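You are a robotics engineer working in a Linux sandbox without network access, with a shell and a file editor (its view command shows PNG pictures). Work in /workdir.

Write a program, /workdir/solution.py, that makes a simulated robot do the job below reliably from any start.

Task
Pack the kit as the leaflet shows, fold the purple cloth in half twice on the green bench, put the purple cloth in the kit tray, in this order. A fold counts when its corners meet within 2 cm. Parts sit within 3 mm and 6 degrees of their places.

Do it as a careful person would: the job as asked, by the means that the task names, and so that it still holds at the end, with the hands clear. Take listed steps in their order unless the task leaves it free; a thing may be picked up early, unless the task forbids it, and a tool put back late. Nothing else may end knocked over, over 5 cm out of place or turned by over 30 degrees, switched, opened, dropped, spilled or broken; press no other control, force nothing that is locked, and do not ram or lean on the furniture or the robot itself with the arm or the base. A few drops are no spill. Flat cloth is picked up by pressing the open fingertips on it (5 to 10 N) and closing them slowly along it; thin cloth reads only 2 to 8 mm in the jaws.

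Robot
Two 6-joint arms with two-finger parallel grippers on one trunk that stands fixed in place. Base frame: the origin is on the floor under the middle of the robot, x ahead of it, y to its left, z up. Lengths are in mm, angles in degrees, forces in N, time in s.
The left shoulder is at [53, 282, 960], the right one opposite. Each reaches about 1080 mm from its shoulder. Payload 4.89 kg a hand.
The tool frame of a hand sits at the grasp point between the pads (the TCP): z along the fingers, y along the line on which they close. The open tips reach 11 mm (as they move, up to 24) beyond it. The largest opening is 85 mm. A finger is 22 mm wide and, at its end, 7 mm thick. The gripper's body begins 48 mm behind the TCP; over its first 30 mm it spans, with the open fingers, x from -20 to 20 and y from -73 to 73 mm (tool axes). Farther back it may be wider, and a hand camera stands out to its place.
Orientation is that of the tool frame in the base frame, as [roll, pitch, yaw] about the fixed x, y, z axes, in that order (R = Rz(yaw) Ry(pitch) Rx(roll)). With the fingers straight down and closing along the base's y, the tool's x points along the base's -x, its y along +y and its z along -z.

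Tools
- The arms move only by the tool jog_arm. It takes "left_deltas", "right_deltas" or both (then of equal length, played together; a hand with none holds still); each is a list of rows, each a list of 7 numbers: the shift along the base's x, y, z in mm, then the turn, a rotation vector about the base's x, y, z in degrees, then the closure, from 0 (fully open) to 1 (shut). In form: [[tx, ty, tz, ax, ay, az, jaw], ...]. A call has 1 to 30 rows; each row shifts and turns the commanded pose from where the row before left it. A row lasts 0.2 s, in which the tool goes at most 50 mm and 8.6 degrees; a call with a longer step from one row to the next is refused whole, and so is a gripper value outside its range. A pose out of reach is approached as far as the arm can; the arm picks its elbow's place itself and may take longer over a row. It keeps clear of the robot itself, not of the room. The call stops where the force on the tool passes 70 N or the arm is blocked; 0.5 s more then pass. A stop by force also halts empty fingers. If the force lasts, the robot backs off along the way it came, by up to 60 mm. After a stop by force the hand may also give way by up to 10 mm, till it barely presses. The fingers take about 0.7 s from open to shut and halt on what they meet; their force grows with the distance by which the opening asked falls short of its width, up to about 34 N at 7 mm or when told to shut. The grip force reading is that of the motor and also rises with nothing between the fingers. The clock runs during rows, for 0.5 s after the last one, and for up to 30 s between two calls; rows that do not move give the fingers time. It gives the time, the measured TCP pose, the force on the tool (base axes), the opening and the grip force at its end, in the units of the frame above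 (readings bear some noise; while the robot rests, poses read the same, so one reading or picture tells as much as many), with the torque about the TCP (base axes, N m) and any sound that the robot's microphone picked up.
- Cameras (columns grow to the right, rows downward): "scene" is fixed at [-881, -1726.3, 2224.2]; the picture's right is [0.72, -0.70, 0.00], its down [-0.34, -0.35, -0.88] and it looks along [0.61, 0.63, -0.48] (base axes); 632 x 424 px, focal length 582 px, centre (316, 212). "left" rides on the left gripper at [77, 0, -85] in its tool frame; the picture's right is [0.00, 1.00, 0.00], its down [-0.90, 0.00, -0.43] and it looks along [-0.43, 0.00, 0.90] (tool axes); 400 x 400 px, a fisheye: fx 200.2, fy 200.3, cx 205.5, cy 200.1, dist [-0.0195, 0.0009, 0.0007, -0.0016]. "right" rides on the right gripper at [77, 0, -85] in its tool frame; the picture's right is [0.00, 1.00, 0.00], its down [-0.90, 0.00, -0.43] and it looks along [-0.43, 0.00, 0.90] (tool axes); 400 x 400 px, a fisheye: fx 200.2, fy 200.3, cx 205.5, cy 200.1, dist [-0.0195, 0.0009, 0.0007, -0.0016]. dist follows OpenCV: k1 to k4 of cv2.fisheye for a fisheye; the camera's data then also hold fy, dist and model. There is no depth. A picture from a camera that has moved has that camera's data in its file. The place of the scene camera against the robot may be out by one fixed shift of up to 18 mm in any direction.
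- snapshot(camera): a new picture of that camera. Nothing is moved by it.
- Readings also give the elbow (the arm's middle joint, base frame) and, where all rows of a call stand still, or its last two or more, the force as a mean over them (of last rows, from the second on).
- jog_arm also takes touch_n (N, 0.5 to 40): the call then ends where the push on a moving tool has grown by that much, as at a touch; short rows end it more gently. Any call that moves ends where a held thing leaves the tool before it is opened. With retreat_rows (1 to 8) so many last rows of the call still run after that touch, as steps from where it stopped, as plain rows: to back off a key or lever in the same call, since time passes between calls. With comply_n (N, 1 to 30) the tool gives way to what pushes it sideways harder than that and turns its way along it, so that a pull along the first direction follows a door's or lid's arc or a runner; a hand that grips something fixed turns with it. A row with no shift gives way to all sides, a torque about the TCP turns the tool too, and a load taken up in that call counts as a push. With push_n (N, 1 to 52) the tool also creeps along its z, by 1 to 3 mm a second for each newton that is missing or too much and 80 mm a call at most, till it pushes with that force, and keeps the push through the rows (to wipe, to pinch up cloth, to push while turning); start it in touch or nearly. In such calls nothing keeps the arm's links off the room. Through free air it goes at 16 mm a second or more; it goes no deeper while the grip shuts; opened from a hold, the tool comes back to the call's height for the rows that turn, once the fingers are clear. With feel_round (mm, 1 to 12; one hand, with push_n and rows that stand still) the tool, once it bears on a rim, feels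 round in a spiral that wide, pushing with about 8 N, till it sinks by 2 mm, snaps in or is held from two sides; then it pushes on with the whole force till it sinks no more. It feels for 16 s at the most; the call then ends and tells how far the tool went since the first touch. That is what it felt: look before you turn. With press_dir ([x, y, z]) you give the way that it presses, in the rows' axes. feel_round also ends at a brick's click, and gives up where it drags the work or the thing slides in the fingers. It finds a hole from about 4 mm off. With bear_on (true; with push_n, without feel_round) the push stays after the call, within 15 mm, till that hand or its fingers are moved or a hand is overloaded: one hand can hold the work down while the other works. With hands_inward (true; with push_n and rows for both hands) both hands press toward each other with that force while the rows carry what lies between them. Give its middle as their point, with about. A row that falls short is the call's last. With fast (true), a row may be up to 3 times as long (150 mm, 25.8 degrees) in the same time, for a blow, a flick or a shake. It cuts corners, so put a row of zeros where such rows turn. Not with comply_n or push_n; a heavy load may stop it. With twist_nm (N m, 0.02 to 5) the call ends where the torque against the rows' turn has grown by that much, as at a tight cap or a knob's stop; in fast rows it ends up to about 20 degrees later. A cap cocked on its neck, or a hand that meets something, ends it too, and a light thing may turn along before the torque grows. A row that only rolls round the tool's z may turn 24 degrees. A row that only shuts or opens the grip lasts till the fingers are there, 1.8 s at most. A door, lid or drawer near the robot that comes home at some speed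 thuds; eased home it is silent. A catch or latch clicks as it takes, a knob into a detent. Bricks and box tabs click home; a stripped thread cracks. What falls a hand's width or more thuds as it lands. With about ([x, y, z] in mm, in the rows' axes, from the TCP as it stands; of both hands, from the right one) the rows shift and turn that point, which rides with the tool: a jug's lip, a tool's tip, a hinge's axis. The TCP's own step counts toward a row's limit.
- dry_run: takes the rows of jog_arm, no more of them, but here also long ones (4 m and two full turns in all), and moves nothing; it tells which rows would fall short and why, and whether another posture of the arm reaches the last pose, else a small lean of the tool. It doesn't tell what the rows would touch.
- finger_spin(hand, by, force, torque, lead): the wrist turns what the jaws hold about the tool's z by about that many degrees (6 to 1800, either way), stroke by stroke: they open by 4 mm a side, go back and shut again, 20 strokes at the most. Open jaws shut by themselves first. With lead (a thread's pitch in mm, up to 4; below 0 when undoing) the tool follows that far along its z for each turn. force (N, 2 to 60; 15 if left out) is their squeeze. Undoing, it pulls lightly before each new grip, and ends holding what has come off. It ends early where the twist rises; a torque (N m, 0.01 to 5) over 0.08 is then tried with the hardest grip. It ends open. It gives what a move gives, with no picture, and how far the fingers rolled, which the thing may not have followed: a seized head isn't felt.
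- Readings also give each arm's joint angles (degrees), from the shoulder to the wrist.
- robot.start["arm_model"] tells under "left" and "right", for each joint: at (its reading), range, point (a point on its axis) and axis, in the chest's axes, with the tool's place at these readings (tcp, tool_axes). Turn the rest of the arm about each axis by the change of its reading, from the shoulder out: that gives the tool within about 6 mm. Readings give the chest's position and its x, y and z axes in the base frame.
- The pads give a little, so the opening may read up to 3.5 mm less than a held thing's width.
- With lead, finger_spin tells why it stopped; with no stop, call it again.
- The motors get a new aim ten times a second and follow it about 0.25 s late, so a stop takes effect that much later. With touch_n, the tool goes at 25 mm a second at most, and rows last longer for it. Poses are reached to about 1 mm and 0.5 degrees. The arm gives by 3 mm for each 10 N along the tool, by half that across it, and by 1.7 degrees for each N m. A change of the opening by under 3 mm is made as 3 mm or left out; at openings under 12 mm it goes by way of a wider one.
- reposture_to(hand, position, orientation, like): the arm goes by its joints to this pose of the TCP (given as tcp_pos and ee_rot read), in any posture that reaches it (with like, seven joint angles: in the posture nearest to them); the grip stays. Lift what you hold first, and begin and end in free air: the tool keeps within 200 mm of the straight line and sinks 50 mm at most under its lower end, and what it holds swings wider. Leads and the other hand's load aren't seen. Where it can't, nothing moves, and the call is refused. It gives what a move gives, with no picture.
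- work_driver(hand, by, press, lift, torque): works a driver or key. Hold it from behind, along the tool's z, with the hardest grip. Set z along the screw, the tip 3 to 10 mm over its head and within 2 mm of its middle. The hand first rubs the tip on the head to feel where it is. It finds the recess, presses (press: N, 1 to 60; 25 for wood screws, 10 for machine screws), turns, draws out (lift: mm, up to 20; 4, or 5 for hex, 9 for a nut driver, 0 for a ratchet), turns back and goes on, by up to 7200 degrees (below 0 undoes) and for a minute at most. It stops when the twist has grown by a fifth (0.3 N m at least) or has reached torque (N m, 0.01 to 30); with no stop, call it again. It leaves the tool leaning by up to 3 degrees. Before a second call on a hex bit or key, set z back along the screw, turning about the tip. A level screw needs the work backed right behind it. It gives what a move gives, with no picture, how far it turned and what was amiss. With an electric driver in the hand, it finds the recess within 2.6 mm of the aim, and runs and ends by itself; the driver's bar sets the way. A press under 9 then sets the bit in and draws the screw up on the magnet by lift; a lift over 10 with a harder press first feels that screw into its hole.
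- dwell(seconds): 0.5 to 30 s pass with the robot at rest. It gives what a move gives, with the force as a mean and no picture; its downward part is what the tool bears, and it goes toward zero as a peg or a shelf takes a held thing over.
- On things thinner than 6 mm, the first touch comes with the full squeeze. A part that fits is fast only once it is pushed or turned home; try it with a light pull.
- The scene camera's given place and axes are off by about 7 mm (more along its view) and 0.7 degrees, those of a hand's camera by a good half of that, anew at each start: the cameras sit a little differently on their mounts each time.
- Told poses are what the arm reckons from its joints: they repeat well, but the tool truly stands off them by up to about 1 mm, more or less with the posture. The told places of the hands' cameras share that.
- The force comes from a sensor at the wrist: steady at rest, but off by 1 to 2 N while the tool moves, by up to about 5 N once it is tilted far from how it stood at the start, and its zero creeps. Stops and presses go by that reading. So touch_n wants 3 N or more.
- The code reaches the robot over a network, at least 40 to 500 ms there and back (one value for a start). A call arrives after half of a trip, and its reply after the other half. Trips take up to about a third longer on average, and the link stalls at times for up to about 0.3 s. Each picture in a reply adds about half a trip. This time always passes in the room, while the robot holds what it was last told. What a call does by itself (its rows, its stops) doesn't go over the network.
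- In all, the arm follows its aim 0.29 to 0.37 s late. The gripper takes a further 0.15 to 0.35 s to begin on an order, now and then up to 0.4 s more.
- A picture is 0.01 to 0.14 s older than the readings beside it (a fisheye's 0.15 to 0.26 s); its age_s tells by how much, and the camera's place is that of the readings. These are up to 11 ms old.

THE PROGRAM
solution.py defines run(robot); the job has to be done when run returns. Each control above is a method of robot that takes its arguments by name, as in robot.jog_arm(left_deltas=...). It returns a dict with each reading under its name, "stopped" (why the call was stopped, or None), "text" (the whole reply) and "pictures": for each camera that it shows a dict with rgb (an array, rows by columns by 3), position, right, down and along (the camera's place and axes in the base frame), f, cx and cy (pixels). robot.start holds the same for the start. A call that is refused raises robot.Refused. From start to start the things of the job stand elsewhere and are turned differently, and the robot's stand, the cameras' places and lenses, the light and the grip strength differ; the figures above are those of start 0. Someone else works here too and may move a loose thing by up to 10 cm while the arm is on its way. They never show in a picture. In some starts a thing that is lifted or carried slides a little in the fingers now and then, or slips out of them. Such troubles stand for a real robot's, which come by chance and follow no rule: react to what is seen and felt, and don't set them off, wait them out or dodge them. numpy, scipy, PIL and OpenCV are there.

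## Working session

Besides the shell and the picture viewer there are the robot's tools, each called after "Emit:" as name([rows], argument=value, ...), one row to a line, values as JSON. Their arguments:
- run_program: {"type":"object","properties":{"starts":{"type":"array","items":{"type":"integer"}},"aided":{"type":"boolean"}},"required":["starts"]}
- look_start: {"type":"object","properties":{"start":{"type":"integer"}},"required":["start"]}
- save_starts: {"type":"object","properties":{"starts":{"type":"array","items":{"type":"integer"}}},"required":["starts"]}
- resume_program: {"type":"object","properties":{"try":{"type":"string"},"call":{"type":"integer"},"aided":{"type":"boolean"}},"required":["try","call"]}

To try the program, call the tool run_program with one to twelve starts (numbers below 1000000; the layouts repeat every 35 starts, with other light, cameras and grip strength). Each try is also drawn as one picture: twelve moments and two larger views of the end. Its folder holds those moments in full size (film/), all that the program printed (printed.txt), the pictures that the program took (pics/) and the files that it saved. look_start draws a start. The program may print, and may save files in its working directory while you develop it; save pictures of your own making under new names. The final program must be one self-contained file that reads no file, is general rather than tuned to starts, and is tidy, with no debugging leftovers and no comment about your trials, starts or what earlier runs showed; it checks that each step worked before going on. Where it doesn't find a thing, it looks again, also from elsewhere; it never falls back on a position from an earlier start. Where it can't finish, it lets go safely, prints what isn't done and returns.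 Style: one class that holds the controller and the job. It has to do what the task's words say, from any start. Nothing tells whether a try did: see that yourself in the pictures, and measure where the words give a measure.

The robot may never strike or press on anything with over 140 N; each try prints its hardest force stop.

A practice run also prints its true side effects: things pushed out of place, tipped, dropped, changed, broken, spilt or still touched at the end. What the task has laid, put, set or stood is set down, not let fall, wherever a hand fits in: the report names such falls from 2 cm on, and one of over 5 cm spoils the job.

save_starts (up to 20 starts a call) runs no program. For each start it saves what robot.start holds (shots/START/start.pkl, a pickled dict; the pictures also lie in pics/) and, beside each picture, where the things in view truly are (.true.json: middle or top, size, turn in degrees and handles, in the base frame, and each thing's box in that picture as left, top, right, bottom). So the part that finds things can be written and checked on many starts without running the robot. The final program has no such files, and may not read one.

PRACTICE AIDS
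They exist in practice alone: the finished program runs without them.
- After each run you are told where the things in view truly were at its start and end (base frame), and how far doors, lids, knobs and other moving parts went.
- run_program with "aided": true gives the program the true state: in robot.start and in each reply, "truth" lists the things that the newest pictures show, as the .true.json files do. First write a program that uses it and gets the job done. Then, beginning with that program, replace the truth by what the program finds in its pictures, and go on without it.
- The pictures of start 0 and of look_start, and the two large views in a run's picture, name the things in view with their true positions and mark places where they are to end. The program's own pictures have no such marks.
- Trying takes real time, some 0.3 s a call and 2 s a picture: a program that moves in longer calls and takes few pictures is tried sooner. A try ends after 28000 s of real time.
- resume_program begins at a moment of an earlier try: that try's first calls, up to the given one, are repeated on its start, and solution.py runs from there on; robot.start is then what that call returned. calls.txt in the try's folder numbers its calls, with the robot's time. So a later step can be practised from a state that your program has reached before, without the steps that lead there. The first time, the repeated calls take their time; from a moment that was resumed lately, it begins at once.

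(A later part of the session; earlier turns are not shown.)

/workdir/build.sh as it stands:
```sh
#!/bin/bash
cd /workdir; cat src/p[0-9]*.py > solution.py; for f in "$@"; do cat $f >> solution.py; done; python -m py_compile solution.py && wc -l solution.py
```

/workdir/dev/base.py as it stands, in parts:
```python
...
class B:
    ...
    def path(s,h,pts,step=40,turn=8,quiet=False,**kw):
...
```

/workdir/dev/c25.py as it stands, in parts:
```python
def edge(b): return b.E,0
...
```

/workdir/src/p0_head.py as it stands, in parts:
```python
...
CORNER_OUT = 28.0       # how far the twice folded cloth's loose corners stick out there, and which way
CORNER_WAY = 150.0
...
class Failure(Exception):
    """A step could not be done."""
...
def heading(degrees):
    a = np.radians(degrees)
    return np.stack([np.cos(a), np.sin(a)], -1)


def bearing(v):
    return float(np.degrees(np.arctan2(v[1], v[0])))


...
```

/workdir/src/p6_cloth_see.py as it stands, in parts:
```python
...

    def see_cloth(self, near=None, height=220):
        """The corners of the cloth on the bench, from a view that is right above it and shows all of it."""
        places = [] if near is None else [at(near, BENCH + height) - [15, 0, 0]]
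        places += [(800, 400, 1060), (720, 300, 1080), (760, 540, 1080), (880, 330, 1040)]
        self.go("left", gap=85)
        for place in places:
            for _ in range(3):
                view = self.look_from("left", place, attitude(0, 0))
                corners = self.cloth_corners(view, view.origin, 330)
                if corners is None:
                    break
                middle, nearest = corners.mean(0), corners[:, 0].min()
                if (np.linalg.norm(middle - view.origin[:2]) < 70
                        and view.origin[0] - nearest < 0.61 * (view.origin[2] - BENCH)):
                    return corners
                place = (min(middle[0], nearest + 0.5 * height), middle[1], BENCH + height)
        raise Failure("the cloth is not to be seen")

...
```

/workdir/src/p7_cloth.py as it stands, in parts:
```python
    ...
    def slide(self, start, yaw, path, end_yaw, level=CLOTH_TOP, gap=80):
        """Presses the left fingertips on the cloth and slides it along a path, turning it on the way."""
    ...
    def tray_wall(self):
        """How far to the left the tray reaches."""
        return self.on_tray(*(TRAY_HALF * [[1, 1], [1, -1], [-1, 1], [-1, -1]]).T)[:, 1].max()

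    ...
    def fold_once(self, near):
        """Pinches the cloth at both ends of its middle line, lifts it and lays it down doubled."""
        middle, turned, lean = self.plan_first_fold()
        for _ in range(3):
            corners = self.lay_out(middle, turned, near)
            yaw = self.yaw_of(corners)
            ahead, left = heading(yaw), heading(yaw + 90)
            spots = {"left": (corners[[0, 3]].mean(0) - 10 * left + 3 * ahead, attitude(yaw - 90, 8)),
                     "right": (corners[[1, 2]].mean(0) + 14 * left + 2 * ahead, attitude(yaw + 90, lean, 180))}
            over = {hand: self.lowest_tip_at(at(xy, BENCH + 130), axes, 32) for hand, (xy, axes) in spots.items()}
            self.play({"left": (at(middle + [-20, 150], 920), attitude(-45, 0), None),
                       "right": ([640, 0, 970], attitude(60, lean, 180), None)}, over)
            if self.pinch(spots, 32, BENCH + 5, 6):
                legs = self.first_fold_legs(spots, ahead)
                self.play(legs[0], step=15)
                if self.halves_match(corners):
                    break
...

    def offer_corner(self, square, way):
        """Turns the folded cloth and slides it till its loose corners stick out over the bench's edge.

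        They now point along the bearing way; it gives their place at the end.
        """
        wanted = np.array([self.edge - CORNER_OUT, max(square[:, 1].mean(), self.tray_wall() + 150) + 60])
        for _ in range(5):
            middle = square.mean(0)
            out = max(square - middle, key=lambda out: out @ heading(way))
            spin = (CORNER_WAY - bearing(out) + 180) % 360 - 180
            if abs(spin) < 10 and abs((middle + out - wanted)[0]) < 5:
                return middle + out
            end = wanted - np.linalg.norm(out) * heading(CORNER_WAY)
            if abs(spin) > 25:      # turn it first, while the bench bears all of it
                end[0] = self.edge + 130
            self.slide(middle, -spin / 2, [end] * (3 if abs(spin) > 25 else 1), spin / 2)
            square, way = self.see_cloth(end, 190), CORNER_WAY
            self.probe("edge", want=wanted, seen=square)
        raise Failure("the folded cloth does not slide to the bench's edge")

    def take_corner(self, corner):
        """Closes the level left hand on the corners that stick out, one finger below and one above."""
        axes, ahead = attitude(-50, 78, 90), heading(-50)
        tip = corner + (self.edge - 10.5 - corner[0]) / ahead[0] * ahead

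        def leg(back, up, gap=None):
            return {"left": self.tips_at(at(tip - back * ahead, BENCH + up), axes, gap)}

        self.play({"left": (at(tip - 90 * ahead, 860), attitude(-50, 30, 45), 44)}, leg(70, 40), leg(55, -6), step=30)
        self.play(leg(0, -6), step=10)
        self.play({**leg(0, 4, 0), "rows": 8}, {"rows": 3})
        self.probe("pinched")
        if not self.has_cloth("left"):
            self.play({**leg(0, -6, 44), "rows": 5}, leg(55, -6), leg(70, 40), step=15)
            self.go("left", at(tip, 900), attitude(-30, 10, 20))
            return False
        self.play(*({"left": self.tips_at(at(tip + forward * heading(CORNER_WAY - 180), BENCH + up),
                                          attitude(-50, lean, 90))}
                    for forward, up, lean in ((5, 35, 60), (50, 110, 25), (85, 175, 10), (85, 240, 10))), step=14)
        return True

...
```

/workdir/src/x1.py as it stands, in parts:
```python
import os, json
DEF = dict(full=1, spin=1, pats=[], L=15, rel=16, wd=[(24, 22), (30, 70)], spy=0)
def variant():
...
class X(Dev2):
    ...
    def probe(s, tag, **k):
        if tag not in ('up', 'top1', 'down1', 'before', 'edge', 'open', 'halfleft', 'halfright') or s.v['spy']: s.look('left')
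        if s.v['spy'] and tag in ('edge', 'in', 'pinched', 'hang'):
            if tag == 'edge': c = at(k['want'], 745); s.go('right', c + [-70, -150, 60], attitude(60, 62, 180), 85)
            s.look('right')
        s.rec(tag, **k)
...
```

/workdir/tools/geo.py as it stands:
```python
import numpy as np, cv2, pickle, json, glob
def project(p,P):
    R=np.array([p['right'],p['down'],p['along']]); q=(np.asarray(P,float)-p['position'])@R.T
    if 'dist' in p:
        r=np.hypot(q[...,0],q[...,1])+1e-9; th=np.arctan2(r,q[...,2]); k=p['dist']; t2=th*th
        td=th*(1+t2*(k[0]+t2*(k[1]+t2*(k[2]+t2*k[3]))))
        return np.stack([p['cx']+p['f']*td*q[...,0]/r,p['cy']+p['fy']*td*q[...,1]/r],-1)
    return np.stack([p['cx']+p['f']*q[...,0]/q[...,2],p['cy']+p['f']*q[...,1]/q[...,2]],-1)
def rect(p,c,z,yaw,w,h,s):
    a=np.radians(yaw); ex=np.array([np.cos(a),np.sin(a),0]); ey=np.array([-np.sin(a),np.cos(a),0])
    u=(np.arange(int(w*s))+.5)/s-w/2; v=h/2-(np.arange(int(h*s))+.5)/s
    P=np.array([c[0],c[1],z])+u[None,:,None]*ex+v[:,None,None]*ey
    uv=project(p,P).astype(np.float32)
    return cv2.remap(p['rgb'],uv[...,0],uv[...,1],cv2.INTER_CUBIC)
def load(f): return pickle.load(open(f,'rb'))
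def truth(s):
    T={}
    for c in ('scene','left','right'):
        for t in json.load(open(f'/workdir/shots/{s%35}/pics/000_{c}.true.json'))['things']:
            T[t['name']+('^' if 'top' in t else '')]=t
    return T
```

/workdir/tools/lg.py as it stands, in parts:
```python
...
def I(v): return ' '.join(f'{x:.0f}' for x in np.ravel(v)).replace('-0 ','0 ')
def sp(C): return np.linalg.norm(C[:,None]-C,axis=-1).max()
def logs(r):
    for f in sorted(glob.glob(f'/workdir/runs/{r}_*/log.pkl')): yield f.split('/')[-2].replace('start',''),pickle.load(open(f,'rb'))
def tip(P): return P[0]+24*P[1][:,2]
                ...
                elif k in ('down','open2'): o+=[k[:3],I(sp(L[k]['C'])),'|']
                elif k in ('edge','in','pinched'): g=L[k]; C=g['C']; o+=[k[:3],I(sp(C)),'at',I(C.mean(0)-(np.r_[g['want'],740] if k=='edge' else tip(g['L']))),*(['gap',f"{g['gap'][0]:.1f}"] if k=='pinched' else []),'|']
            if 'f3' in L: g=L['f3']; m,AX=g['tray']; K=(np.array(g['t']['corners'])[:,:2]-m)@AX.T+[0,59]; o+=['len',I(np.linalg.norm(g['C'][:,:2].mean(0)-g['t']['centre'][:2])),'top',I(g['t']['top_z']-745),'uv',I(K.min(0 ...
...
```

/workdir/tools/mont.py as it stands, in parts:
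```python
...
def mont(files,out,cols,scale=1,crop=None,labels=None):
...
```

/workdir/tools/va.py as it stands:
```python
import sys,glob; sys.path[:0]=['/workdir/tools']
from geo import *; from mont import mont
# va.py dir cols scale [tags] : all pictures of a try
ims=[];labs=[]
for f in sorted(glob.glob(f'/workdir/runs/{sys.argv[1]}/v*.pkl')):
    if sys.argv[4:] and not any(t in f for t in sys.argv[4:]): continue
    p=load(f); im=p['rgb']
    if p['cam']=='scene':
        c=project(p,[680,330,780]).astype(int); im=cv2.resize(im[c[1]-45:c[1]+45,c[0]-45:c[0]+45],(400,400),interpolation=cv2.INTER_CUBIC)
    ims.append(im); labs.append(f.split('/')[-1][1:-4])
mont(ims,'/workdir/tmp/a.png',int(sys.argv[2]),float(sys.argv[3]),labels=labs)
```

View /workdir/runs/059_start71/film.png

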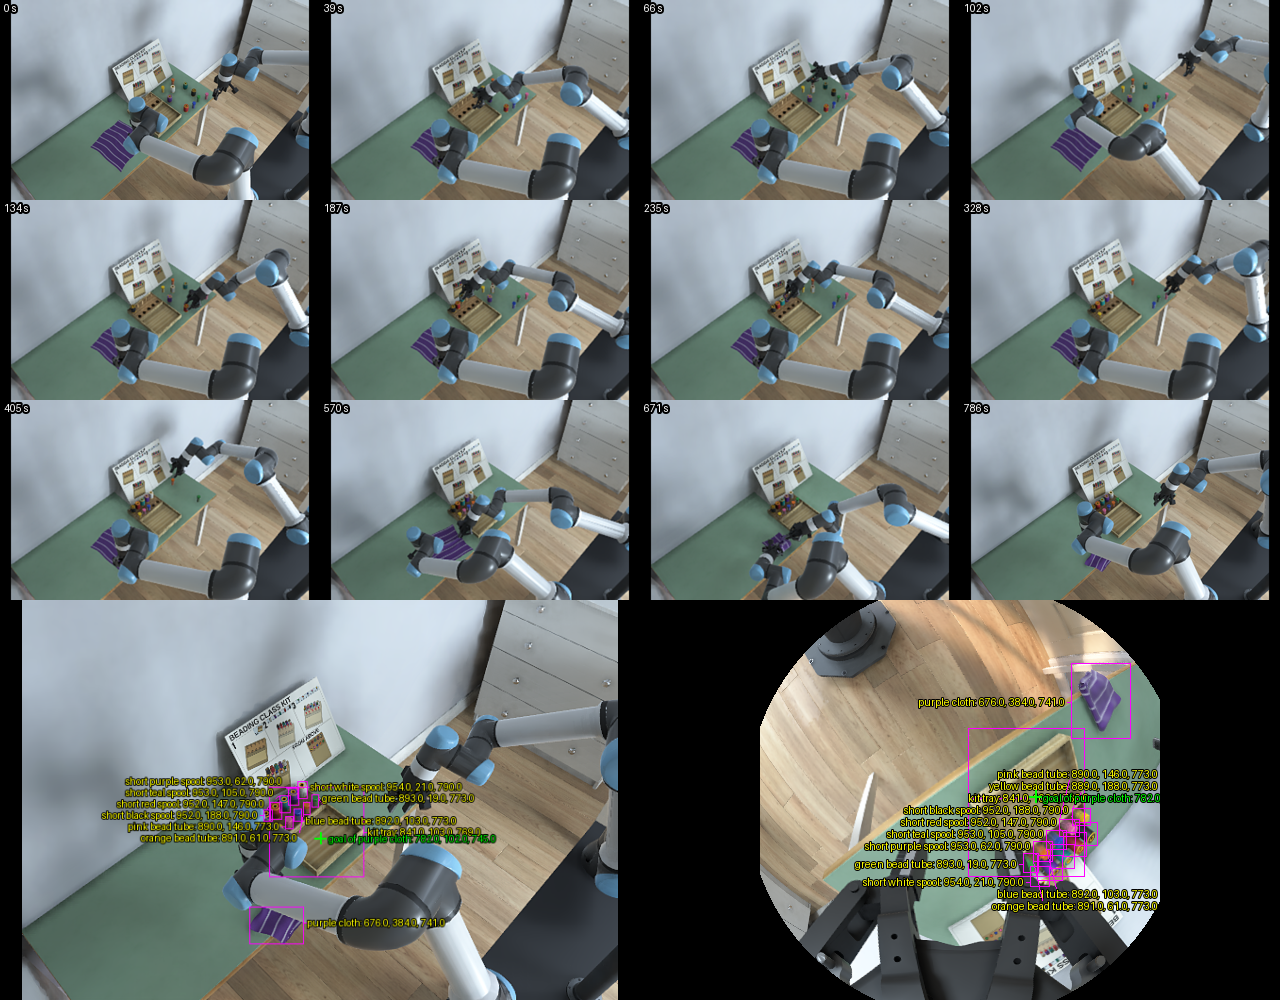

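```bash
cd /workdir && cat tools/mont.py; python - <<'E'
import sys,glob; sys.path[:0]=['/workdir/tools']
from mont import mont
from PIL import Image; import numpy as np
ims=[];labs=[]
for r in ('059_start71','059_start72','059_start70'):
    fs=sorted(glob.glob(f'/workdir/runs/{r}/pics/*_left.png'))[-7:]
    for f in fs: ims.append(np.array(Image.open(f).convert('RGB'))); labs.append(r[-2:]+' '+f.split('/')[-1][:3])
mont(ims,'/workdir/tmp/a.png',7,0.62,labels=labs)
E
```

```text
import sys
from PIL import Image, ImageDraw
def mont(files,out,cols,scale=1,crop=None,labels=None):
    ims=[Image.open(f).convert('RGB') if isinstance(f,str) else Image.fromarray(f) for f in files]
    if crop: ims=[i.crop(crop) for i in ims]
    if scale!=1: ims=[i.resize((int(i.width*scale),int(i.height*scale)),Image.BICUBIC) for i in ims]
    w=max(i.width for i in ims);h=max(i.height for i in ims)
    rows=(len(ims)+cols-1)//cols
    M=Image.new('RGB',(w*cols,h*rows))
    for k,i in enumerate(ims):
        lab=labels[k] if labels else (files[k][-32:] if isinstance(files[k],str) else str(k))
        d=ImageDraw.Draw(i); d.text((3,3),str(lab),fill=(255,255,0))
        M.paste(i,(k%cols*w,k//cols*h))
    M.save(out)
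if __name__=='__main__':
    mont(sys.argv[4:],sys.argv[1],int(sys.argv[2]),float(sys.argv[3]))
```

View /workdir/tmp/a.png

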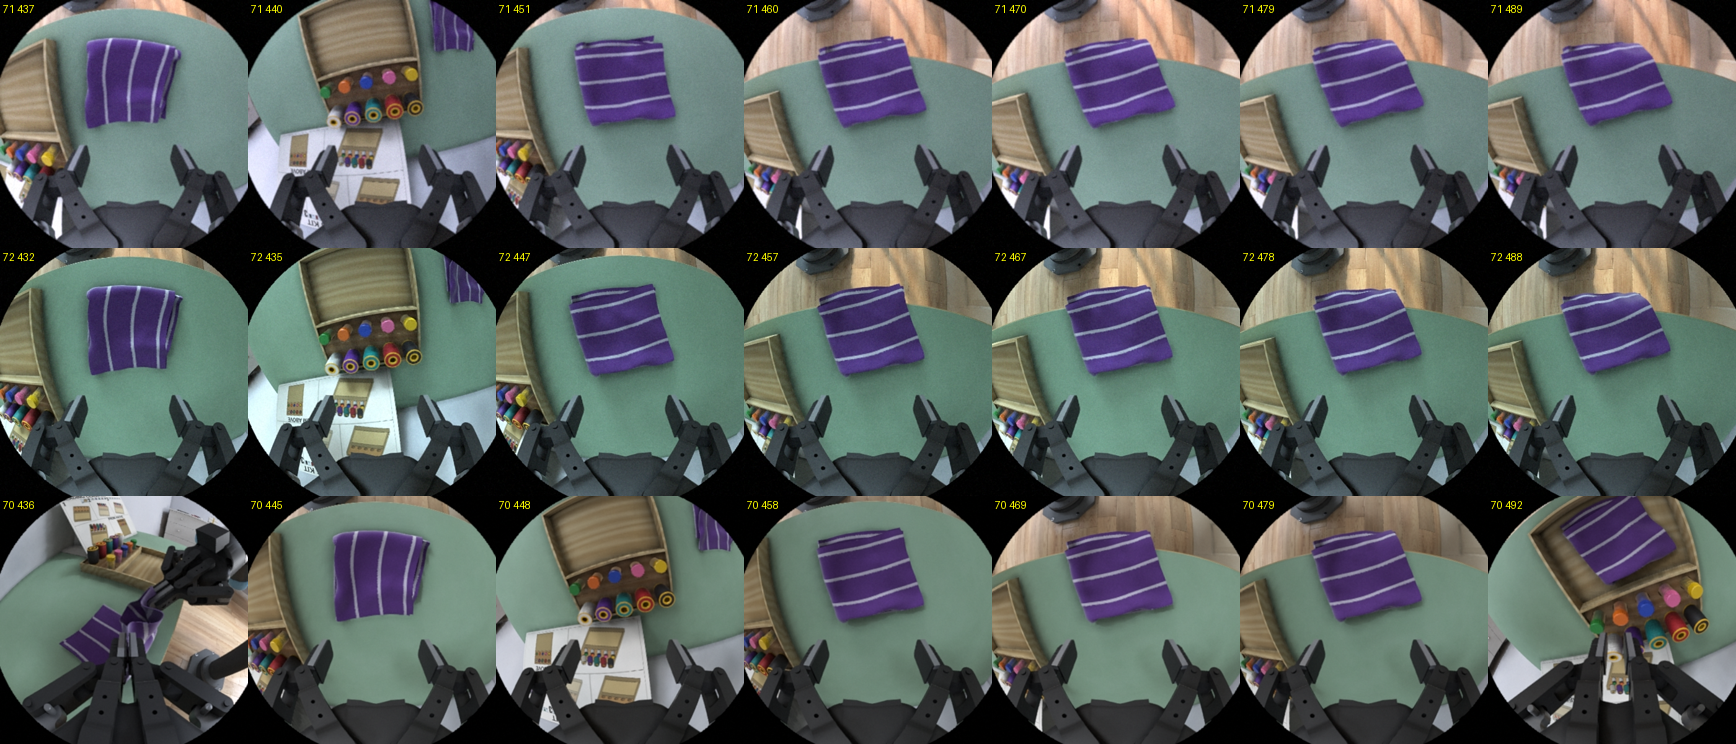

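```bash
cd /workdir && python - <<'E'
p='src/p7_cloth.py'; s=open(p).read()
a=s.index('    def offer_corner'); b=s.index('    def take_corner')
s=s[:a]+'''    def offer_corner(self, square, way):
        """Turns the folded cloth and slides it till its loose corners stick out over the bench's edge.

        They now point along the bearing way; it gives their place at the end.
        """
        def turn_left(middle, corner):
            return (CORNER_WAY - bearing(corner - middle) + 180) % 360 - 180

        outward = heading(CORNER_WAY)
        wanted = np.array([self.edge - CORNER_OUT, max(square[:, 1].mean(), self.tray_wall() + 150) + 60])
        middle, corner = square.mean(0), square[np.argmax(square @ heading(way))]
        for _ in range(3):      # turn it first, while the bench bears all of it
            end, spin = np.array([self.edge + 130, wanted[1] - 46]), turn_left(middle, corner)
            self.slide(middle, -spin / 2, [end] * 3, spin / 2)
            square = self.see_cloth(end, 190)
            middle, corner = square.mean(0), square[np.argmax(square @ outward)]
            if abs(turn_left(middle, corner)) < 25:
                break
        diagonal = np.linalg.norm(corner - square[np.argmin(square @ outward)])
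        spin, end = turn_left(middle, corner), wanted - np.linalg.norm(corner - middle) * outward
        for _ in range(3):      # the loose corners droop now, so go by the one opposite them
            self.slide(middle, -spin / 2, [end], spin / 2)
            square = self.see_cloth(end, 190)
            corner = square[np.argmin(square @ outward)] + diagonal * outward
            self.probe("edge", want=wanted, seen=square, est=corner)
            if abs(corner[0] - wanted[0]) < 6:
                return corner
            middle, spin, end = end, 0, end + wanted - corner
        raise Failure("the folded cloth does not slide to the bench's edge")

'''+s[b:]
open(p,'w').write(s)
E
python tools/va.py 058_start47 6 0.7 halves see_cloth fold_twice hang see_flap probe; ls runs/058_start47 | grep pkl | tail -32 | tr '\n' ' '
```

```text
v045_right_is_seated.pkl v046_right_take.pkl v047_right_take.pkl v048_right_insert.pkl v049_right_is_seated.pkl v050_right_take.pkl v051_right_take.pkl v052_right_insert.pkl v053_right_is_seated.pkl v054_left_see_cloth.pkl v055_left_find_edge.pkl v056_left_see_cloth.pkl v057_left_see_cloth.pkl v058_left_see_cloth.pkl v059_left_see_cloth.pkl v060_left_halves_match.pkl v061_right_halves_match.pkl v062_left_see_cloth.pkl v063_left_see_cloth.pkl v064_left_hang_over_edge.pkl v065_left_see_flap.pkl v066_left_probe.pkl v067_left_fold_twice.pkl v068_left_probe.pkl v069_left_see_cloth.pkl v070_left_find_tray.pkl v071_left_see_cloth.pkl v072_left_see_cloth.pkl v073_left_see_cloth.pkl v074_left_probe.pkl v075_left_probe.pkl v076_left_stow_cloth.pkl 
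```

View /workdir/tmp/a.png

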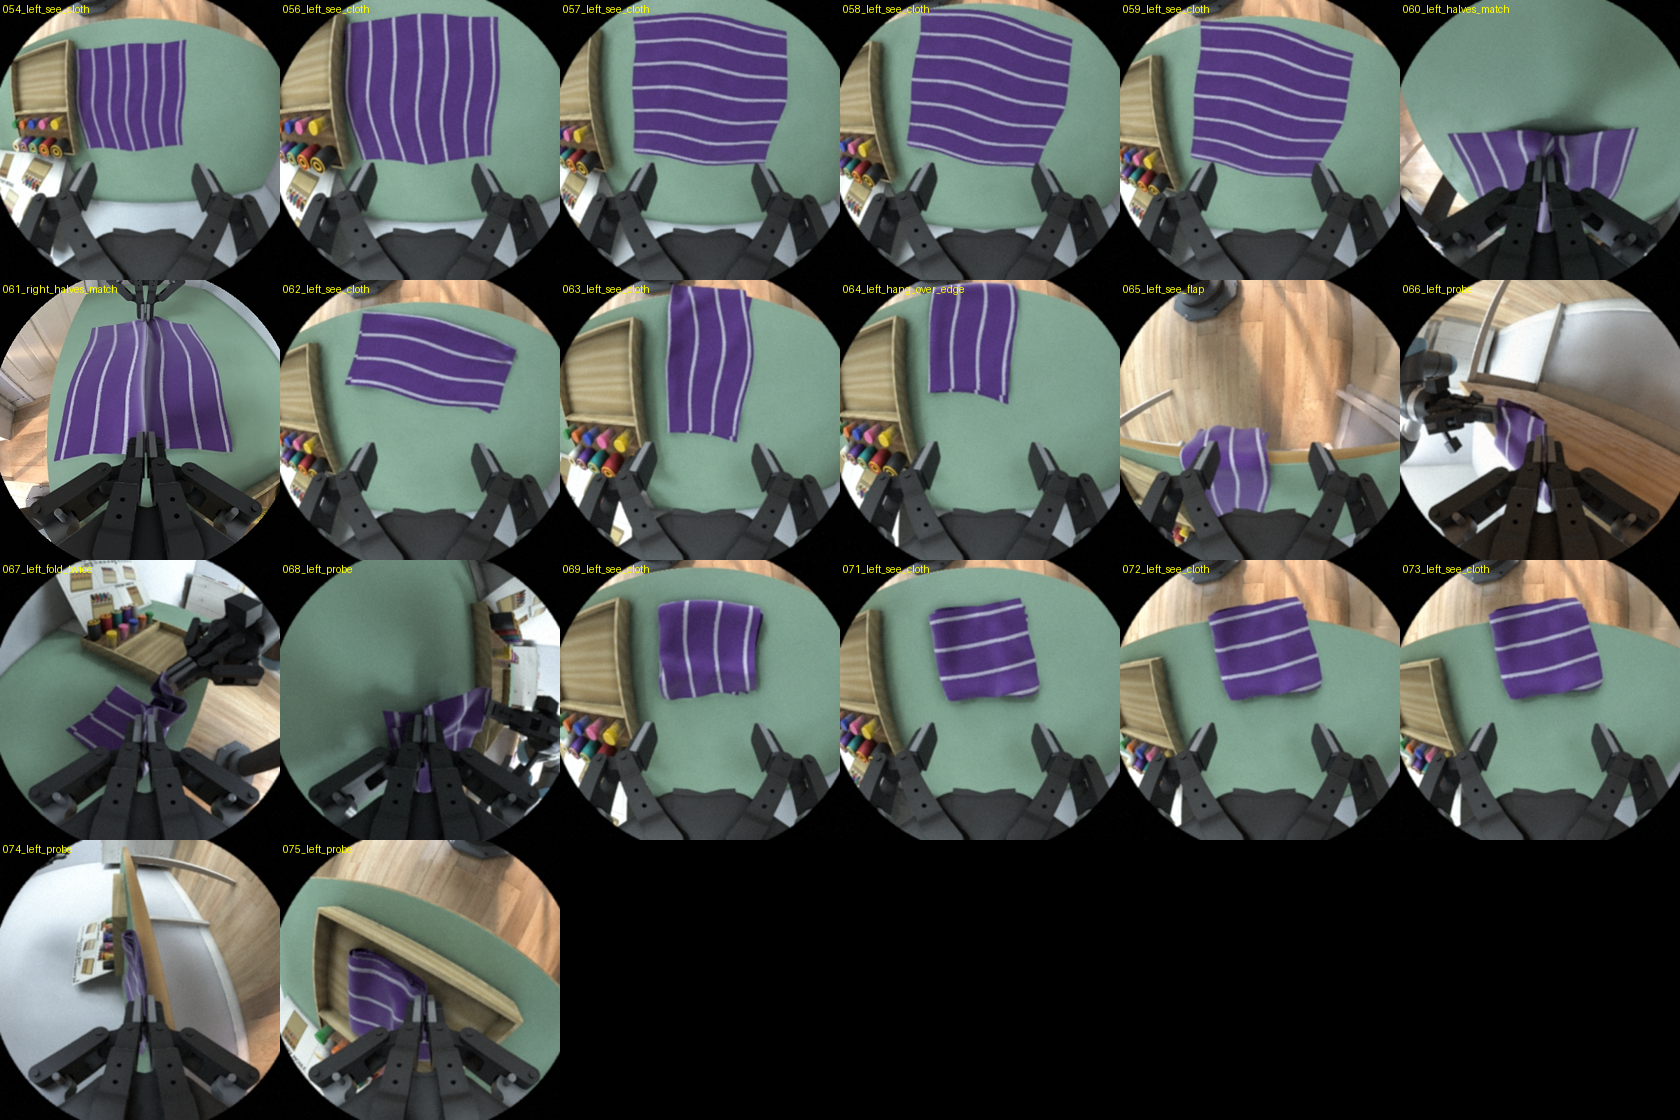

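```bash
cd /workdir && cat > tmp/sh.py <<'E'
import sys; sys.path[:0]=['/workdir/tools']
from lg import *
def shear(C):
    C=C[:,:2]; l=C[0]+C[3]-C[1]-C[2]; a=C[2]+C[3]-C[0]-C[1]
    return a@l/np.linalg.norm(l)/2
for r in sys.argv[1:]:
  for n,L in logs(r):
    try:
        g=L['flat']; C=g['C']; l=(C[0]+C[3]-C[1]-C[2])[:2]; l/=np.linalg.norm(l); a=np.array([l[1],-l[0]])
        F=L['f1']['C']; l1=(F[0]+F[3]-F[1]-F[2])[:2]; l1/=np.linalg.norm(l1); a1=np.array([l1[1],-l1[0]])
        G=L['f2']['C']
        print(n,'yaw',I(np.degrees(np.arctan2(a[1],a[0]))),'shear',I(shear(C)),'seen',I(shear(g['seen'])),'sides',I(np.linalg.norm(C-np.roll(C,1,0),axis=1)),'f1',I([(F[0]-F[3])[:2]@a1,(F[0]-F[3])[:2]@l1]),'|',I([(F[1]-F[2])[:2]@a1,(F[1]-F[2])[:2]@l1]),'f2 03',I(G[0]-G[3]),'12',I(G[1]-G[2]),'=',I(sp(G)), I(sp(L['f3']['C'])) if 'f3' in L else '')
    except Exception as e: print(n,'no',e)
E
python tmp/sh.py 054 055 056 057 058
```

```text
054_10 no 'f1'
054_14 yaw 1 shear 7 seen 5 sides 260 264 260 263 f1 2 -4 | 5 -8 f2 03 -1 5 0 12 10 4 -1 = 12 23
054_16 yaw -1 shear 9 seen 6 sides 256 262 261 263 f1 3 -14 | 2 -8 f2 03 -2 0 1 12 9 2 -1 = 13 43
054_21 yaw -1 shear 7 seen 5 sides 260 262 260 264 f1 5 -7 | 2 -11 f2 03 -2 12 4 12 11 2 -1 = 16 15
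054_22 yaw 1 shear 6 seen 5 sides 258 261 259 263 f1 4 -6 | 3 -10 f2 03 3 2 0 12 10 2 -1 = 12 110
054_25 yaw 0 shear 6 seen 4 sides 258 265 260 263 f1 2 -5 | 4 -7 f2 03 -1 5 2 12 8 2 -1 = 11 28
054_26 yaw 1 shear 7 seen 5 sides 260 263 261 263 f1 4 -6 | 6 -9 f2 03 -11 12 -1 12 10 4 -1 = 23 22
054_28 yaw 1 shear 7 seen 5 sides 259 263 260 263 f1 1 -5 | 2 -8 f2 03 -2 6 2 12 9 1 -1 = 11 28
054_3 yaw -0 shear 7 seen 5 sides 259 261 260 263 f1 2 -6 | 3 -7 f2 03 2 5 0 12 9 1 -1 = 15 28
054_30 yaw 0 shear 5 seen 4 sides 257 264 260 261 f1 5 -5 | 3 -9 f2 03 -1 5 1 12 10 3 -1 = 16 32
054_8 yaw 1 shear 6 seen 5 sides 259 264 260 263 f1 3 -6 | 2 -9 f2 03 2 1 0 12 9 1 -1 = 10 24
055_8 no 'flat'
056_10 yaw 1 shear 6 seen 4 sides 259 264 260 263 f1 4 -7 | 4 -11 f2 03 -1 10 3 12 11 4 -1 = 17 18
056_12 yaw -9 shear 6 seen 7 sides 258 264 261 264 f1 2 -7 | 2 -10 f2 03 -1 0 1 12 9 2 -1 = 11 13
056_14 yaw 1 shear 6 seen 5 sides 259 262 261 262 f1 1 -4 | 3 -8 f2 03 0 1 1 12 8 2 0 = 12 20
056_16 yaw 0 shear 8 seen 6 sides 256 262 260 263 f1 1 -11 | -1 -14 f2 03 -4 9 2 12 13 -2 0 = 21 20
056_21 yaw -0 shear 6 seen 6 sides 258 264 261 263 f1 -5 -12 | 0 -4 f2 03 -6 -1 1 12 7 0 0 = 14 22
056_25 yaw 1 shear 6 seen 5 sides 259 264 260 263 f1 2 -6 | 4 -8 f2 03 3 6 1 12 9 3 -1 = 16 10
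056_26 yaw -0 shear 6 seen 4 sides 260 264 260 263 f1 3 -5 | 4 -10 f2 03 -3 7 0 12 11 4 -1 = 12 17
056_28 yaw 1 shear 6 seen 4 sides 260 262 260 264 f1 1 -5 | 3 -8 f2 03 -2 3 0 12 7 3 -1 = 11 12
056_3 yaw 1 shear 6 seen 4 sides 259 257 260 264 f1 -24 5 | 1 2 f2 03 -1 -9 3 12 3 -2 0 = 17 18
056_31 yaw 0 shear 7 seen 5 sides 259 259 261 263 f1 7 -8 | 3 -9 f2 03 -6 12 2 12 10 1 -1 = 21 27
056_6 yaw 0 shear 9 seen 5 sides 259 264 259 261 f1 3 -6 | 5 -10 f2 03 -12 15 2 12 11 5 -1 = 21 27
056_8 yaw -0 shear 6 seen 6 sides 259 265 261 262 f1 4 -6 | 5 -9 f2 03 -5 13 3 12 10 4 -1 = 15 25
057_1 yaw -10 shear 6 seen 6 sides 259 264 260 263 f1 2 -6 | 4 -6 f2 03 3 3 0 12 8 2 -1 = 9 
057_13 yaw -0 shear 6 seen 5 sides 258 264 260 263 f1 2 -7 | 3 -8 f2 03 -2 5 1 12 11 2 -1 = 15 
057_17 yaw -0 shear 7 seen 3 sides 257 265 260 262 f1 0 -4 | 5 -6 f2 03 -2 3 0 12 7 4 -1 = 9 
057_24 yaw -0 shear 5 seen 3 sides 258 264 260 262 f1 2 -4 | 3 -6 f2 03 -1 1 1 12 7 2 -1 = 7 
057_27 yaw -1 shear 7 seen 3 sides 258 264 260 262 f1 3 -6 | 4 -10 f2 03 -1 2 1 12 9 3 -1 = 13 
057_38 yaw -0 shear 6 seen 3 sides 259 264 261 263 f1 1 -4 | 4 -6 f2 03 0 1 1 12 7 3 -1 = 8 
057_41 yaw -1 shear 8 seen 6 sides 260 264 259 261 f1 3 -7 | 3 -11 f2 03 1 3 1 12 11 3 -1 = 11 
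057_45 yaw 0 shear 6 seen 4 sides 259 264 261 263 f1 3 -5 | 4 -9 f2 03 1 5 0 12 9 3 -1 = 10 
057_5 yaw 0 shear 8 seen 6 sides 259 261 260 263 f1 5 -9 | 2 -10 f2 03 -11 11 0 12 11 2 -1 = 16 
057_56 yaw -0 shear 6 seen 4 sides 258 263 260 262 f1 4 -6 | 5 -9 f2 03 -1 3 1 12 10 4 -1 = 11 
057_66 yaw 0 shear 6 seen 4 sides 258 263 261 263 f1 4 -7 | 2 -10 f2 03 -2 2 0 12 10 2 -1 = 10 
058_36 yaw -9 shear 6 seen -3 sides 259 265 260 263 f1 5 -6 | 5 -9 f2 03 2 7 0 12 10 4 -1 = 11 14
058_39 yaw 0 shear 8 seen 6 sides 259 264 260 262 f1 1 -6 | 4 -7 f2 03 0 2 1 12 7 2 -1 = 12 13
058_46 yaw 1 shear 6 seen 5 sides 258 263 260 263 f1 0 -4 | 3 -6 f2 03 -2 3 1 12 8 2 -1 = 9 15
058_47 yaw -11 shear 6 seen -0 sides 258 264 260 262 f1 10 -14 | 2 -15 f2 03 -12 25 5 12 18 0 0 = 28 25
058_50 yaw -0 shear 8 seen 5 sides 258 262 260 263 f1 2 -6 | 3 -9 f2 03 -2 6 2 12 9 3 -1 = 10 20
058_53 yaw -0 shear 6 seen 5 sides 258 264 260 263 f1 3 -6 | 2 -7 f2 03 3 0 0 12 9 2 -1 = 9 10
058_54 yaw -1 shear 6 seen 6 sides 259 265 260 263 f1 2 -6 | 4 -9 f2 03 1 2 0 12 8 3 -1 = 12 12
058_55 yaw 1 shear 5 seen 8 sides 258 264 261 263 f1 2 -6 | 2 -9 f2 03 1 3 0 12 9 1 -1 = 9 13
058_58 yaw 1 shear 6 seen 4 sides 257 263 260 262 f1 4 -5 | 3 -10 f2 03 2 2 1 12 9 2 -1 = 10 11
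058_64 yaw -0 shear 6 seen 4 sides 259 265 260 263 f1 4 -6 | 4 -10 f2 03 -1 6 1 12 10 3 -1 = 10 13
058_66 yaw -8 shear 5 seen -4 sides 257 262 260 264 f1 2 -5 | 4 -7 f2 03 4 1 0 12 8 3 -1 = 11 15
058_67 yaw 1 shear 7 seen 5 sides 258 263 260 264 f1 3 -6 | 3 -8 f2 03 1 1 1 12 8 2 -1 = 8 10
```

```bash
cd /workdir && cat > tmp/ev.py <<'E'
import sys; sys.path[:0]=['/workdir/tools']
from lg import *
for r in sys.argv[1:]:
  for n,L in logs(r):
    try:
        G=L['f2']['C']
        if np.linalg.norm(G[0]-G[3])<9 and int(n[4:])%5: continue
        print(n,*[f"{k} {I(L[k]['C'][0]-L[k]['C'][3])} ({I((L[k]['C'][1]-L[k]['C'][2])[:2])}) |" for k in ('f1','flap','took','up','laid','f2')])
    except Exception as e: print(n,'no',e)
E
python tmp/ev.py 054 056 057 058
```

```text
054_10 no 'f2'
054_21 f1 5 -7 0 (2 -11) | flap 1 4 6 (11 3) | took 0 3 6 (11 2) | up -2 4 1 (11 2) | laid 0 3 4 (12 2) | f2 -2 12 4 (11 2) |
054_25 f1 2 -5 0 (4 -7) | flap 0 2 5 (7 3) | took 0 2 4 (8 3) | up -2 2 0 (8 3) | laid 1 1 3 (8 2) | f2 -1 5 2 (8 2) |
054_26 f1 4 -6 0 (6 -9) | flap 7 6 5 (10 4) | took 0 3 5 (10 4) | up -2 3 2 (11 5) | laid 1 2 4 (10 4) | f2 -11 12 -1 (10 4) |
054_30 f1 5 -5 0 (3 -9) | flap -1 5 5 (10 3) | took -1 5 6 (10 3) | up -3 3 3 (10 3) | laid 1 3 5 (10 3) | f2 -1 5 1 (10 3) |
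056_10 f1 4 -7 0 (4 -11) | flap 6 8 5 (11 3) | took -2 6 7 (12 3) | up -3 5 4 (12 3) | laid 0 5 5 (12 4) | f2 -1 10 3 (11 4) |
056_16 f1 1 -11 0 (-1 -14) | flap 2 1 9 (13 -1) | took 2 1 9 (13 -1) | up -3 3 -2 (14 -1) | laid -2 1 1 (14 -1) | f2 -4 9 2 (13 -2) |
056_25 f1 2 -6 0 (4 -8) | flap 1 3 5 (10 3) | took 1 4 4 (9 3) | up -2 2 2 (9 3) | laid 2 2 3 (9 3) | f2 3 6 1 (9 3) |
056_3 f1 -24 3 0 (1 2) | flap 0 -20 -5 (-2 1) | took 11 -16 -7 (-1 1) | up 9 -21 -3 (2 -2) | laid 14 -13 -11 (2 -2) | f2 -1 -9 3 (3 -2) |
056_31 f1 7 -8 0 (3 -9) | flap 3 6 6 (11 2) | took -2 5 6 (10 2) | up -2 4 2 (11 1) | laid 0 4 5 (11 1) | f2 -6 12 2 (10 1) |
056_6 f1 3 -6 0 (5 -10) | flap 2 2 6 (10 5) | took 1 2 6 (10 5) | up -2 1 0 (11 4) | laid 0 1 2 (12 4) | f2 -12 15 2 (11 5) |
056_8 f1 4 -6 0 (5 -9) | flap 8 7 5 (11 5) | took -2 6 5 (10 4) | up -4 5 4 (11 4) | laid 1 5 6 (10 4) | f2 -5 13 3 (10 4) |
057_45 f1 3 -5 0 (4 -9) | flap 4 4 5 (9 3) | took 0 4 5 (8 3) | up -3 2 4 (9 3) | laid 2 3 4 (9 3) | f2 1 5 0 (9 3) |
057_5 f1 5 -9 0 (2 -10) | flap 3 6 7 (11 2) | took -1 4 7 (11 1) | up -3 4 2 (12 1) | laid -2 4 5 (12 1) | f2 -11 11 0 (11 2) |
058_47 f1 7 -15 0 (-1 -15) | flap 0 13 12 (15 1) | took -9 17 16 (19 0) | up -11 21 3 (18 0) | laid -10 15 13 (18 0) | f2 -12 25 5 (18 0) |
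058_50 f1 2 -6 0 (3 -9) | flap 2 2 5 (9 2) | took 2 0 5 (9 2) | up -1 0 0 (9 3) | laid 1 0 1 (9 3) | f2 -2 6 2 (9 3) |
058_55 f1 2 -6 0 (2 -9) | flap 1 1 5 (8 1) | took 3 0 4 (8 1) | up 0 -2 0 (9 1) | laid 3 0 1 (9 2) | f2 1 3 0 (9 1) |
```

```bash
cd /workdir && cat > tmp/ev.py <<'E'
import sys; sys.path[:0]=['/workdir/tools']
from lg import *
for r in sys.argv[1:]:
  for n,L in logs(r):
    try:
        b=L['laid']['C'][1:3].mean(0)
        print(n,'tip',I(tip(L['laid']['L'])-b),*[f"{k} C0 {I(L[k]['C'][0]-b)} C3 {I(L[k]['C'][3]-b)} |" for k in ('laid','f2')], 'b',I(L['f2']['C'][1:3].mean(0)-b), '*' if np.linalg.norm(L['f2']['C'][0]-L['f2']['C'][3])>10 else '')
    except Exception as e: print(n,'no',e)
E
python tmp/ev.py 056 057 058
```

```text
056_10 tip -15 -31 11 laid C0 -1 -11 32 C3 -1 -16 27 | f2 C0 6 1 3 C3 7 -9 0 | b 2 6 -0 *
056_12 tip -17 -33 12 laid C0 -6 -6 38 C3 -4 -7 36 | f2 C0 4 4 0 C3 6 4 -0 | b 0 0 -1 
056_14 tip -18 -28 12 laid C0 -4 -2 39 C3 -8 -3 37 | f2 C0 -2 11 1 C3 -2 10 0 | b 0 0 -1 
056_16 tip -14 -33 12 laid C0 -3 -12 32 C3 -1 -14 31 | f2 C0 6 -4 2 C3 10 -12 0 | b 0 0 -1 *
056_21 tip -18 -31 12 laid C0 -6 -19 25 C3 -8 -14 29 | f2 C0 -4 -11 3 C3 2 -10 2 | b 0 0 -1 
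056_25 tip -16 -29 13 laid C0 6 -12 34 C3 4 -14 30 | f2 C0 12 -2 2 C3 8 -8 0 | b 0 0 0 
056_26 tip -18 -28 12 laid C0 -4 -6 36 C3 -5 -10 30 | f2 C0 0 4 0 C3 3 -4 0 | b 0 0 -0 
056_28 tip -15 -31 11 laid C0 -2 -6 35 C3 -6 -6 35 | f2 C0 -1 12 1 C3 1 10 1 | b 0 3 -0 
056_3 tip -21 -30 13 laid C0 4 -24 21 C3 -10 -11 32 | f2 C0 -1 -15 5 C3 0 -6 2 | b 0 0 -1 
056_31 tip -14 -31 12 laid C0 0 -10 34 C3 0 -14 29 | f2 C0 8 2 1 C3 14 -10 -1 | b 0 0 -0 *
056_6 tip -14 -31 11 laid C0 -1 -11 32 C3 -1 -12 30 | f2 C0 2 6 0 C3 14 -9 -2 | b 0 4 -1 *
056_8 tip -17 -29 12 laid C0 -2 -4 38 C3 -3 -9 32 | f2 C0 -3 12 4 C3 2 -1 0 | b 0 0 -1 *
057_1 tip -16 -32 12 laid C0 1 -10 34 C3 -3 -10 34 | f2 C0 5 1 -0 C3 2 -2 -0 | b 0 0 -1 
057_13 tip -17 -34 11 laid C0 -4 -14 32 C3 -2 -15 30 | f2 C0 6 -3 1 C3 8 -8 0 | b 0 0 -0 
057_17 tip -19 -31 11 laid C0 -6 -13 30 C3 -10 -12 30 | f2 C0 0 -3 2 C3 2 -6 2 | b 0 0 -1 
057_24 tip -18 -32 12 laid C0 0 -12 33 C3 -4 -11 33 | f2 C0 2 -1 1 C3 2 -2 0 | b 0 0 -0 
057_27 tip -17 -33 10 laid C0 -6 -14 30 C3 -6 -14 30 | f2 C0 6 -6 -2 C3 6 -8 -2 | b 0 0 -2 
057_38 tip -16 -31 12 laid C0 -2 -12 33 C3 -7 -10 32 | f2 C0 4 -2 1 C3 4 -2 0 | b 0 0 -0 
057_41 tip -15 -30 10 laid C0 -3 -10 32 C3 -3 -10 31 | f2 C0 1 6 0 C3 0 4 -1 | b 0 0 -2 
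057_45 tip -17 -32 12 laid C0 -2 -12 34 C3 -4 -14 30 | f2 C0 0 4 1 C3 -2 -2 1 | b 0 0 -0 
057_5 tip -16 -34 11 laid C0 -5 -10 34 C3 -3 -14 29 | f2 C0 -3 10 0 C3 8 0 0 | b 2 6 -0 *
057_56 tip -16 -32 11 laid C0 -4 -8 37 C3 -6 -10 34 | f2 C0 2 6 1 C3 3 3 0 | b 1 3 -0 
057_66 tip -17 -30 11 laid C0 -6 -10 34 C3 -5 -10 33 | f2 C0 2 3 0 C3 4 1 0 | b 0 0 -0 
058_36 tip -15 -34 12 laid C0 1 -11 38 C3 0 -16 30 | f2 C0 6 0 -0 C3 4 -7 -0 | b 0 0 -1 
058_39 tip -18 -31 11 laid C0 -5 -14 30 C3 -8 -13 30 | f2 C0 5 -8 -0 C3 5 -10 -2 | b 0 0 -1 
058_46 tip -18 -31 12 laid C0 -3 -13 31 C3 -7 -12 31 | f2 C0 2 -2 2 C3 4 -5 1 | b 0 0 -0 
058_47 tip -10 -33 13 laid C0 -2 -3 41 C3 8 -18 28 | f2 C0 0 10 5 C3 12 -15 0 | b 0 0 0 *
058_50 tip -18 -32 11 laid C0 -6 -12 32 C3 -6 -12 32 | f2 C0 -2 2 4 C3 0 -4 2 | b 0 0 -1 
058_53 tip -18 -34 12 laid C0 -2 -13 36 C3 -6 -12 34 | f2 C0 2 4 -0 C3 -2 4 -0 | b 0 0 -1 
058_54 tip -16 -31 12 laid C0 -3 -10 34 C3 -3 -11 32 | f2 C0 8 -2 -1 C3 7 -4 -1 | b 0 0 -0 
058_55 tip -18 -39 12 laid C0 -2 -19 34 C3 -4 -19 32 | f2 C0 0 0 0 C3 0 -3 0 | b 0 0 -1 
058_58 tip -16 -32 11 laid C0 0 -10 36 C3 -2 -10 34 | f2 C0 4 4 0 C3 2 2 -0 | b 0 0 -1 
058_64 tip -15 -32 12 laid C0 -3 -10 36 C3 -3 -12 32 | f2 C0 2 4 3 C3 3 -2 2 | b 0 0 -0 
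058_66 tip -17 -29 12 laid C0 -2 -8 36 C3 -4 -10 33 | f2 C0 3 8 0 C3 -1 6 0 | b 0 0 -0 
058_67 tip -14 -32 12 laid C0 1 -13 33 C3 -2 -13 32 | f2 C0 0 0 2 C3 -1 -1 1 | b 0 0 -0 
```

```bash
cd /workdir && cat > tmp/ev.py <<'E'
import sys; sys.path[:0]=['/workdir/tools']
from lg import *
for r in sys.argv[1:]:
  for n,L in logs(r):
    try:
        g=L['flat']; e=g['seen']-g['C'][:,:2]; F=L['f1']['C']
        print(n,*[I(x)+' |' for x in e],'mid err',I([e[[0,3],0].mean(),e[[1,2],0].mean()]),'f1',I((F[0]-F[3])[:2]),'|',I((F[1]-F[2])[:2]),'half',I([L[k]['uneven'] for k in L if k.startswith('half')]))
    except Exception as e: print(n,'no',e)
E
python tmp/ev.py 056 057 058
```

```text
056_10 1 1 | 1 3 | -3 1 | -3 -0 | mid err -1 -1 f1 4 -7 | 4 -11 half 
056_12 2 -0 | 0 0 | -2 -0 | -1 -1 | mid err 0 -1 f1 1 -7 | 0 -10 half 
056_14 0 -0 | 2 2 | -3 0 | -3 1 | mid err -1 -1 f1 1 -4 | 3 -8 half 
056_16 0 0 | 1 2 | 0 1 | -3 1 | mid err -1 0 f1 1 -11 | -1 -14 half 
056_21 -1 -0 | 2 -1 | -2 1 | -2 1 | mid err -2 0 f1 -5 -12 | 0 -4 half 
056_25 1 2 | 1 3 | 2 1 | 1 2 | mid err 1 2 f1 2 -6 | 4 -8 half 
056_26 1 0 | 1 1 | -2 -0 | -3 -1 | mid err -1 -0 f1 3 -5 | 4 -10 half 
056_28 1 0 | 2 2 | -3 -0 | -4 1 | mid err -2 -0 f1 1 -5 | 3 -8 half 
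056_3 0 1 | 1 1 | 1 0 | -2 1 | mid err -1 1 f1 -24 3 | 1 2 half 
056_31 1 1 | 3 2 | -1 1 | -1 1 | mid err 0 1 f1 7 -8 | 3 -9 half 
056_6 0 -0 | 1 1 | 1 -2 | -2 -0 | mid err -1 1 f1 3 -6 | 5 -10 half 
056_8 1 1 | 1 2 | 0 1 | 0 0 | mid err 0 0 f1 4 -6 | 5 -9 half 
057_1 -1 0 | -2 -0 | -2 1 | -4 1 | mid err -3 -2 f1 1 -6 | 3 -7 half -3 -2
057_13 0 -0 | 0 1 | 0 -1 | 1 -1 | mid err 1 0 f1 2 -7 | 3 -8 half -2 -3
057_17 -1 0 | 0 1 | 2 -1 | -3 0 | mid err -2 1 f1 0 -4 | 5 -6 half -1 -2
057_24 -1 -0 | 0 1 | 0 1 | -3 1 | mid err -2 0 f1 2 -4 | 3 -6 half -2 -0
057_27 -1 -1 | -1 -2 | 3 -4 | -3 -1 | mid err -2 1 f1 3 -6 | 4 -10 half -2 -6
057_38 0 1 | 2 2 | 1 1 | -3 1 | mid err -1 2 f1 1 -4 | 4 -6 half -2 -1
057_41 1 1 | 3 1 | 3 -0 | 1 1 | mid err 1 3 f1 3 -7 | 3 -11 half -1 -2
057_45 2 0 | 4 4 | -1 2 | -2 1 | mid err 0 1 f1 3 -5 | 4 -9 half -3 1
057_5 0 1 | -5 6 | 1 1 | -3 2 | mid err -1 -2 f1 5 -9 | 2 -10 half -5 -3
057_56 -1 -0 | 0 -0 | 0 -1 | -2 -0 | mid err -2 0 f1 4 -6 | 5 -9 half -2 -6
057_66 1 1 | 1 2 | 1 -0 | 1 0 | mid err 1 1 f1 4 -7 | 2 -10 half -1 -5
058_36 1 1 | 1 1 | -2 -1 | -5 -14 | mid err -2 -1 f1 4 -7 | 3 -10 half 0 1
058_39 -1 -0 | 2 1 | 0 3 | -4 2 | mid err -3 1 f1 1 -6 | 4 -7 half 1 0
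058_46 -1 2 | 0 2 | -4 1 | -4 -0 | mid err -3 -2 f1 0 -4 | 3 -6 half 1 -0
058_47 2 1 | 3 2 | -1 1 | -3 -7 | mid err -1 1 f1 7 -15 | -1 -15 half -2 1
058_50 -1 1 | 1 0 | 2 -0 | -1 -0 | mid err -1 1 f1 2 -6 | 3 -9 half 2 1
058_53 0 -0 | 0 1 | -2 -0 | -2 -0 | mid err -1 -1 f1 3 -6 | 2 -7 half 2 0
058_54 1 0 | -2 -0 | 2 0 | -1 -1 | mid err 0 0 f1 2 -6 | 4 -9 half 2 -1
058_55 2 -0 | -4 -2 | -4 -1 | -3 -1 | mid err -1 -4 f1 2 -6 | 2 -9 half 0 0
058_58 0 1 | 1 1 | 1 1 | -2 -0 | mid err -1 1 f1 4 -5 | 3 -10 half 1 -1
058_64 1 1 | 1 1 | 2 1 | -2 0 | mid err 0 1 f1 4 -6 | 4 -10 half 2 1
058_66 0 1 | 0 1 | 1 1 | -4 -15 | mid err -2 1 f1 1 -5 | 3 -8 half 0 -1
058_67 3 1 | 1 2 | 1 1 | -1 -1 | mid err 1 1 f1 3 -6 | 3 -8 half 2 -0
```

```bash
cd /workdir && python - <<'E'
p='src/p7_cloth.py'; s=open(p).read()
s=s.replace('- 10 * left + 3 * ahead,','- 10 * left,').replace('+ 14 * left + 2 * ahead,','+ 14 * left + 1.5 * ahead,')
open(p,'w').write(s)
p='src/p6_cloth_see.py'; s=open(p).read()
s=s.replace('near=None, height=220','near=None, height=240')
open(p,'w').write(s)
p='tools/lg.py'; s=open(p).read()
s=s.replace("*(['gap'","*(['est',I(g['est']-C[:,:2].mean(0))] if k=='edge' and 'est' in g else []),*(['gap'")
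open(p,'w').write(s)
E
sed -i 's/^DEF = dict(full=1/DEF = dict(full=0/' src/x1.py; ls tmp/q; ./build.sh src/dbg.py src/x1.py
```

```text
1470 solution.py
```

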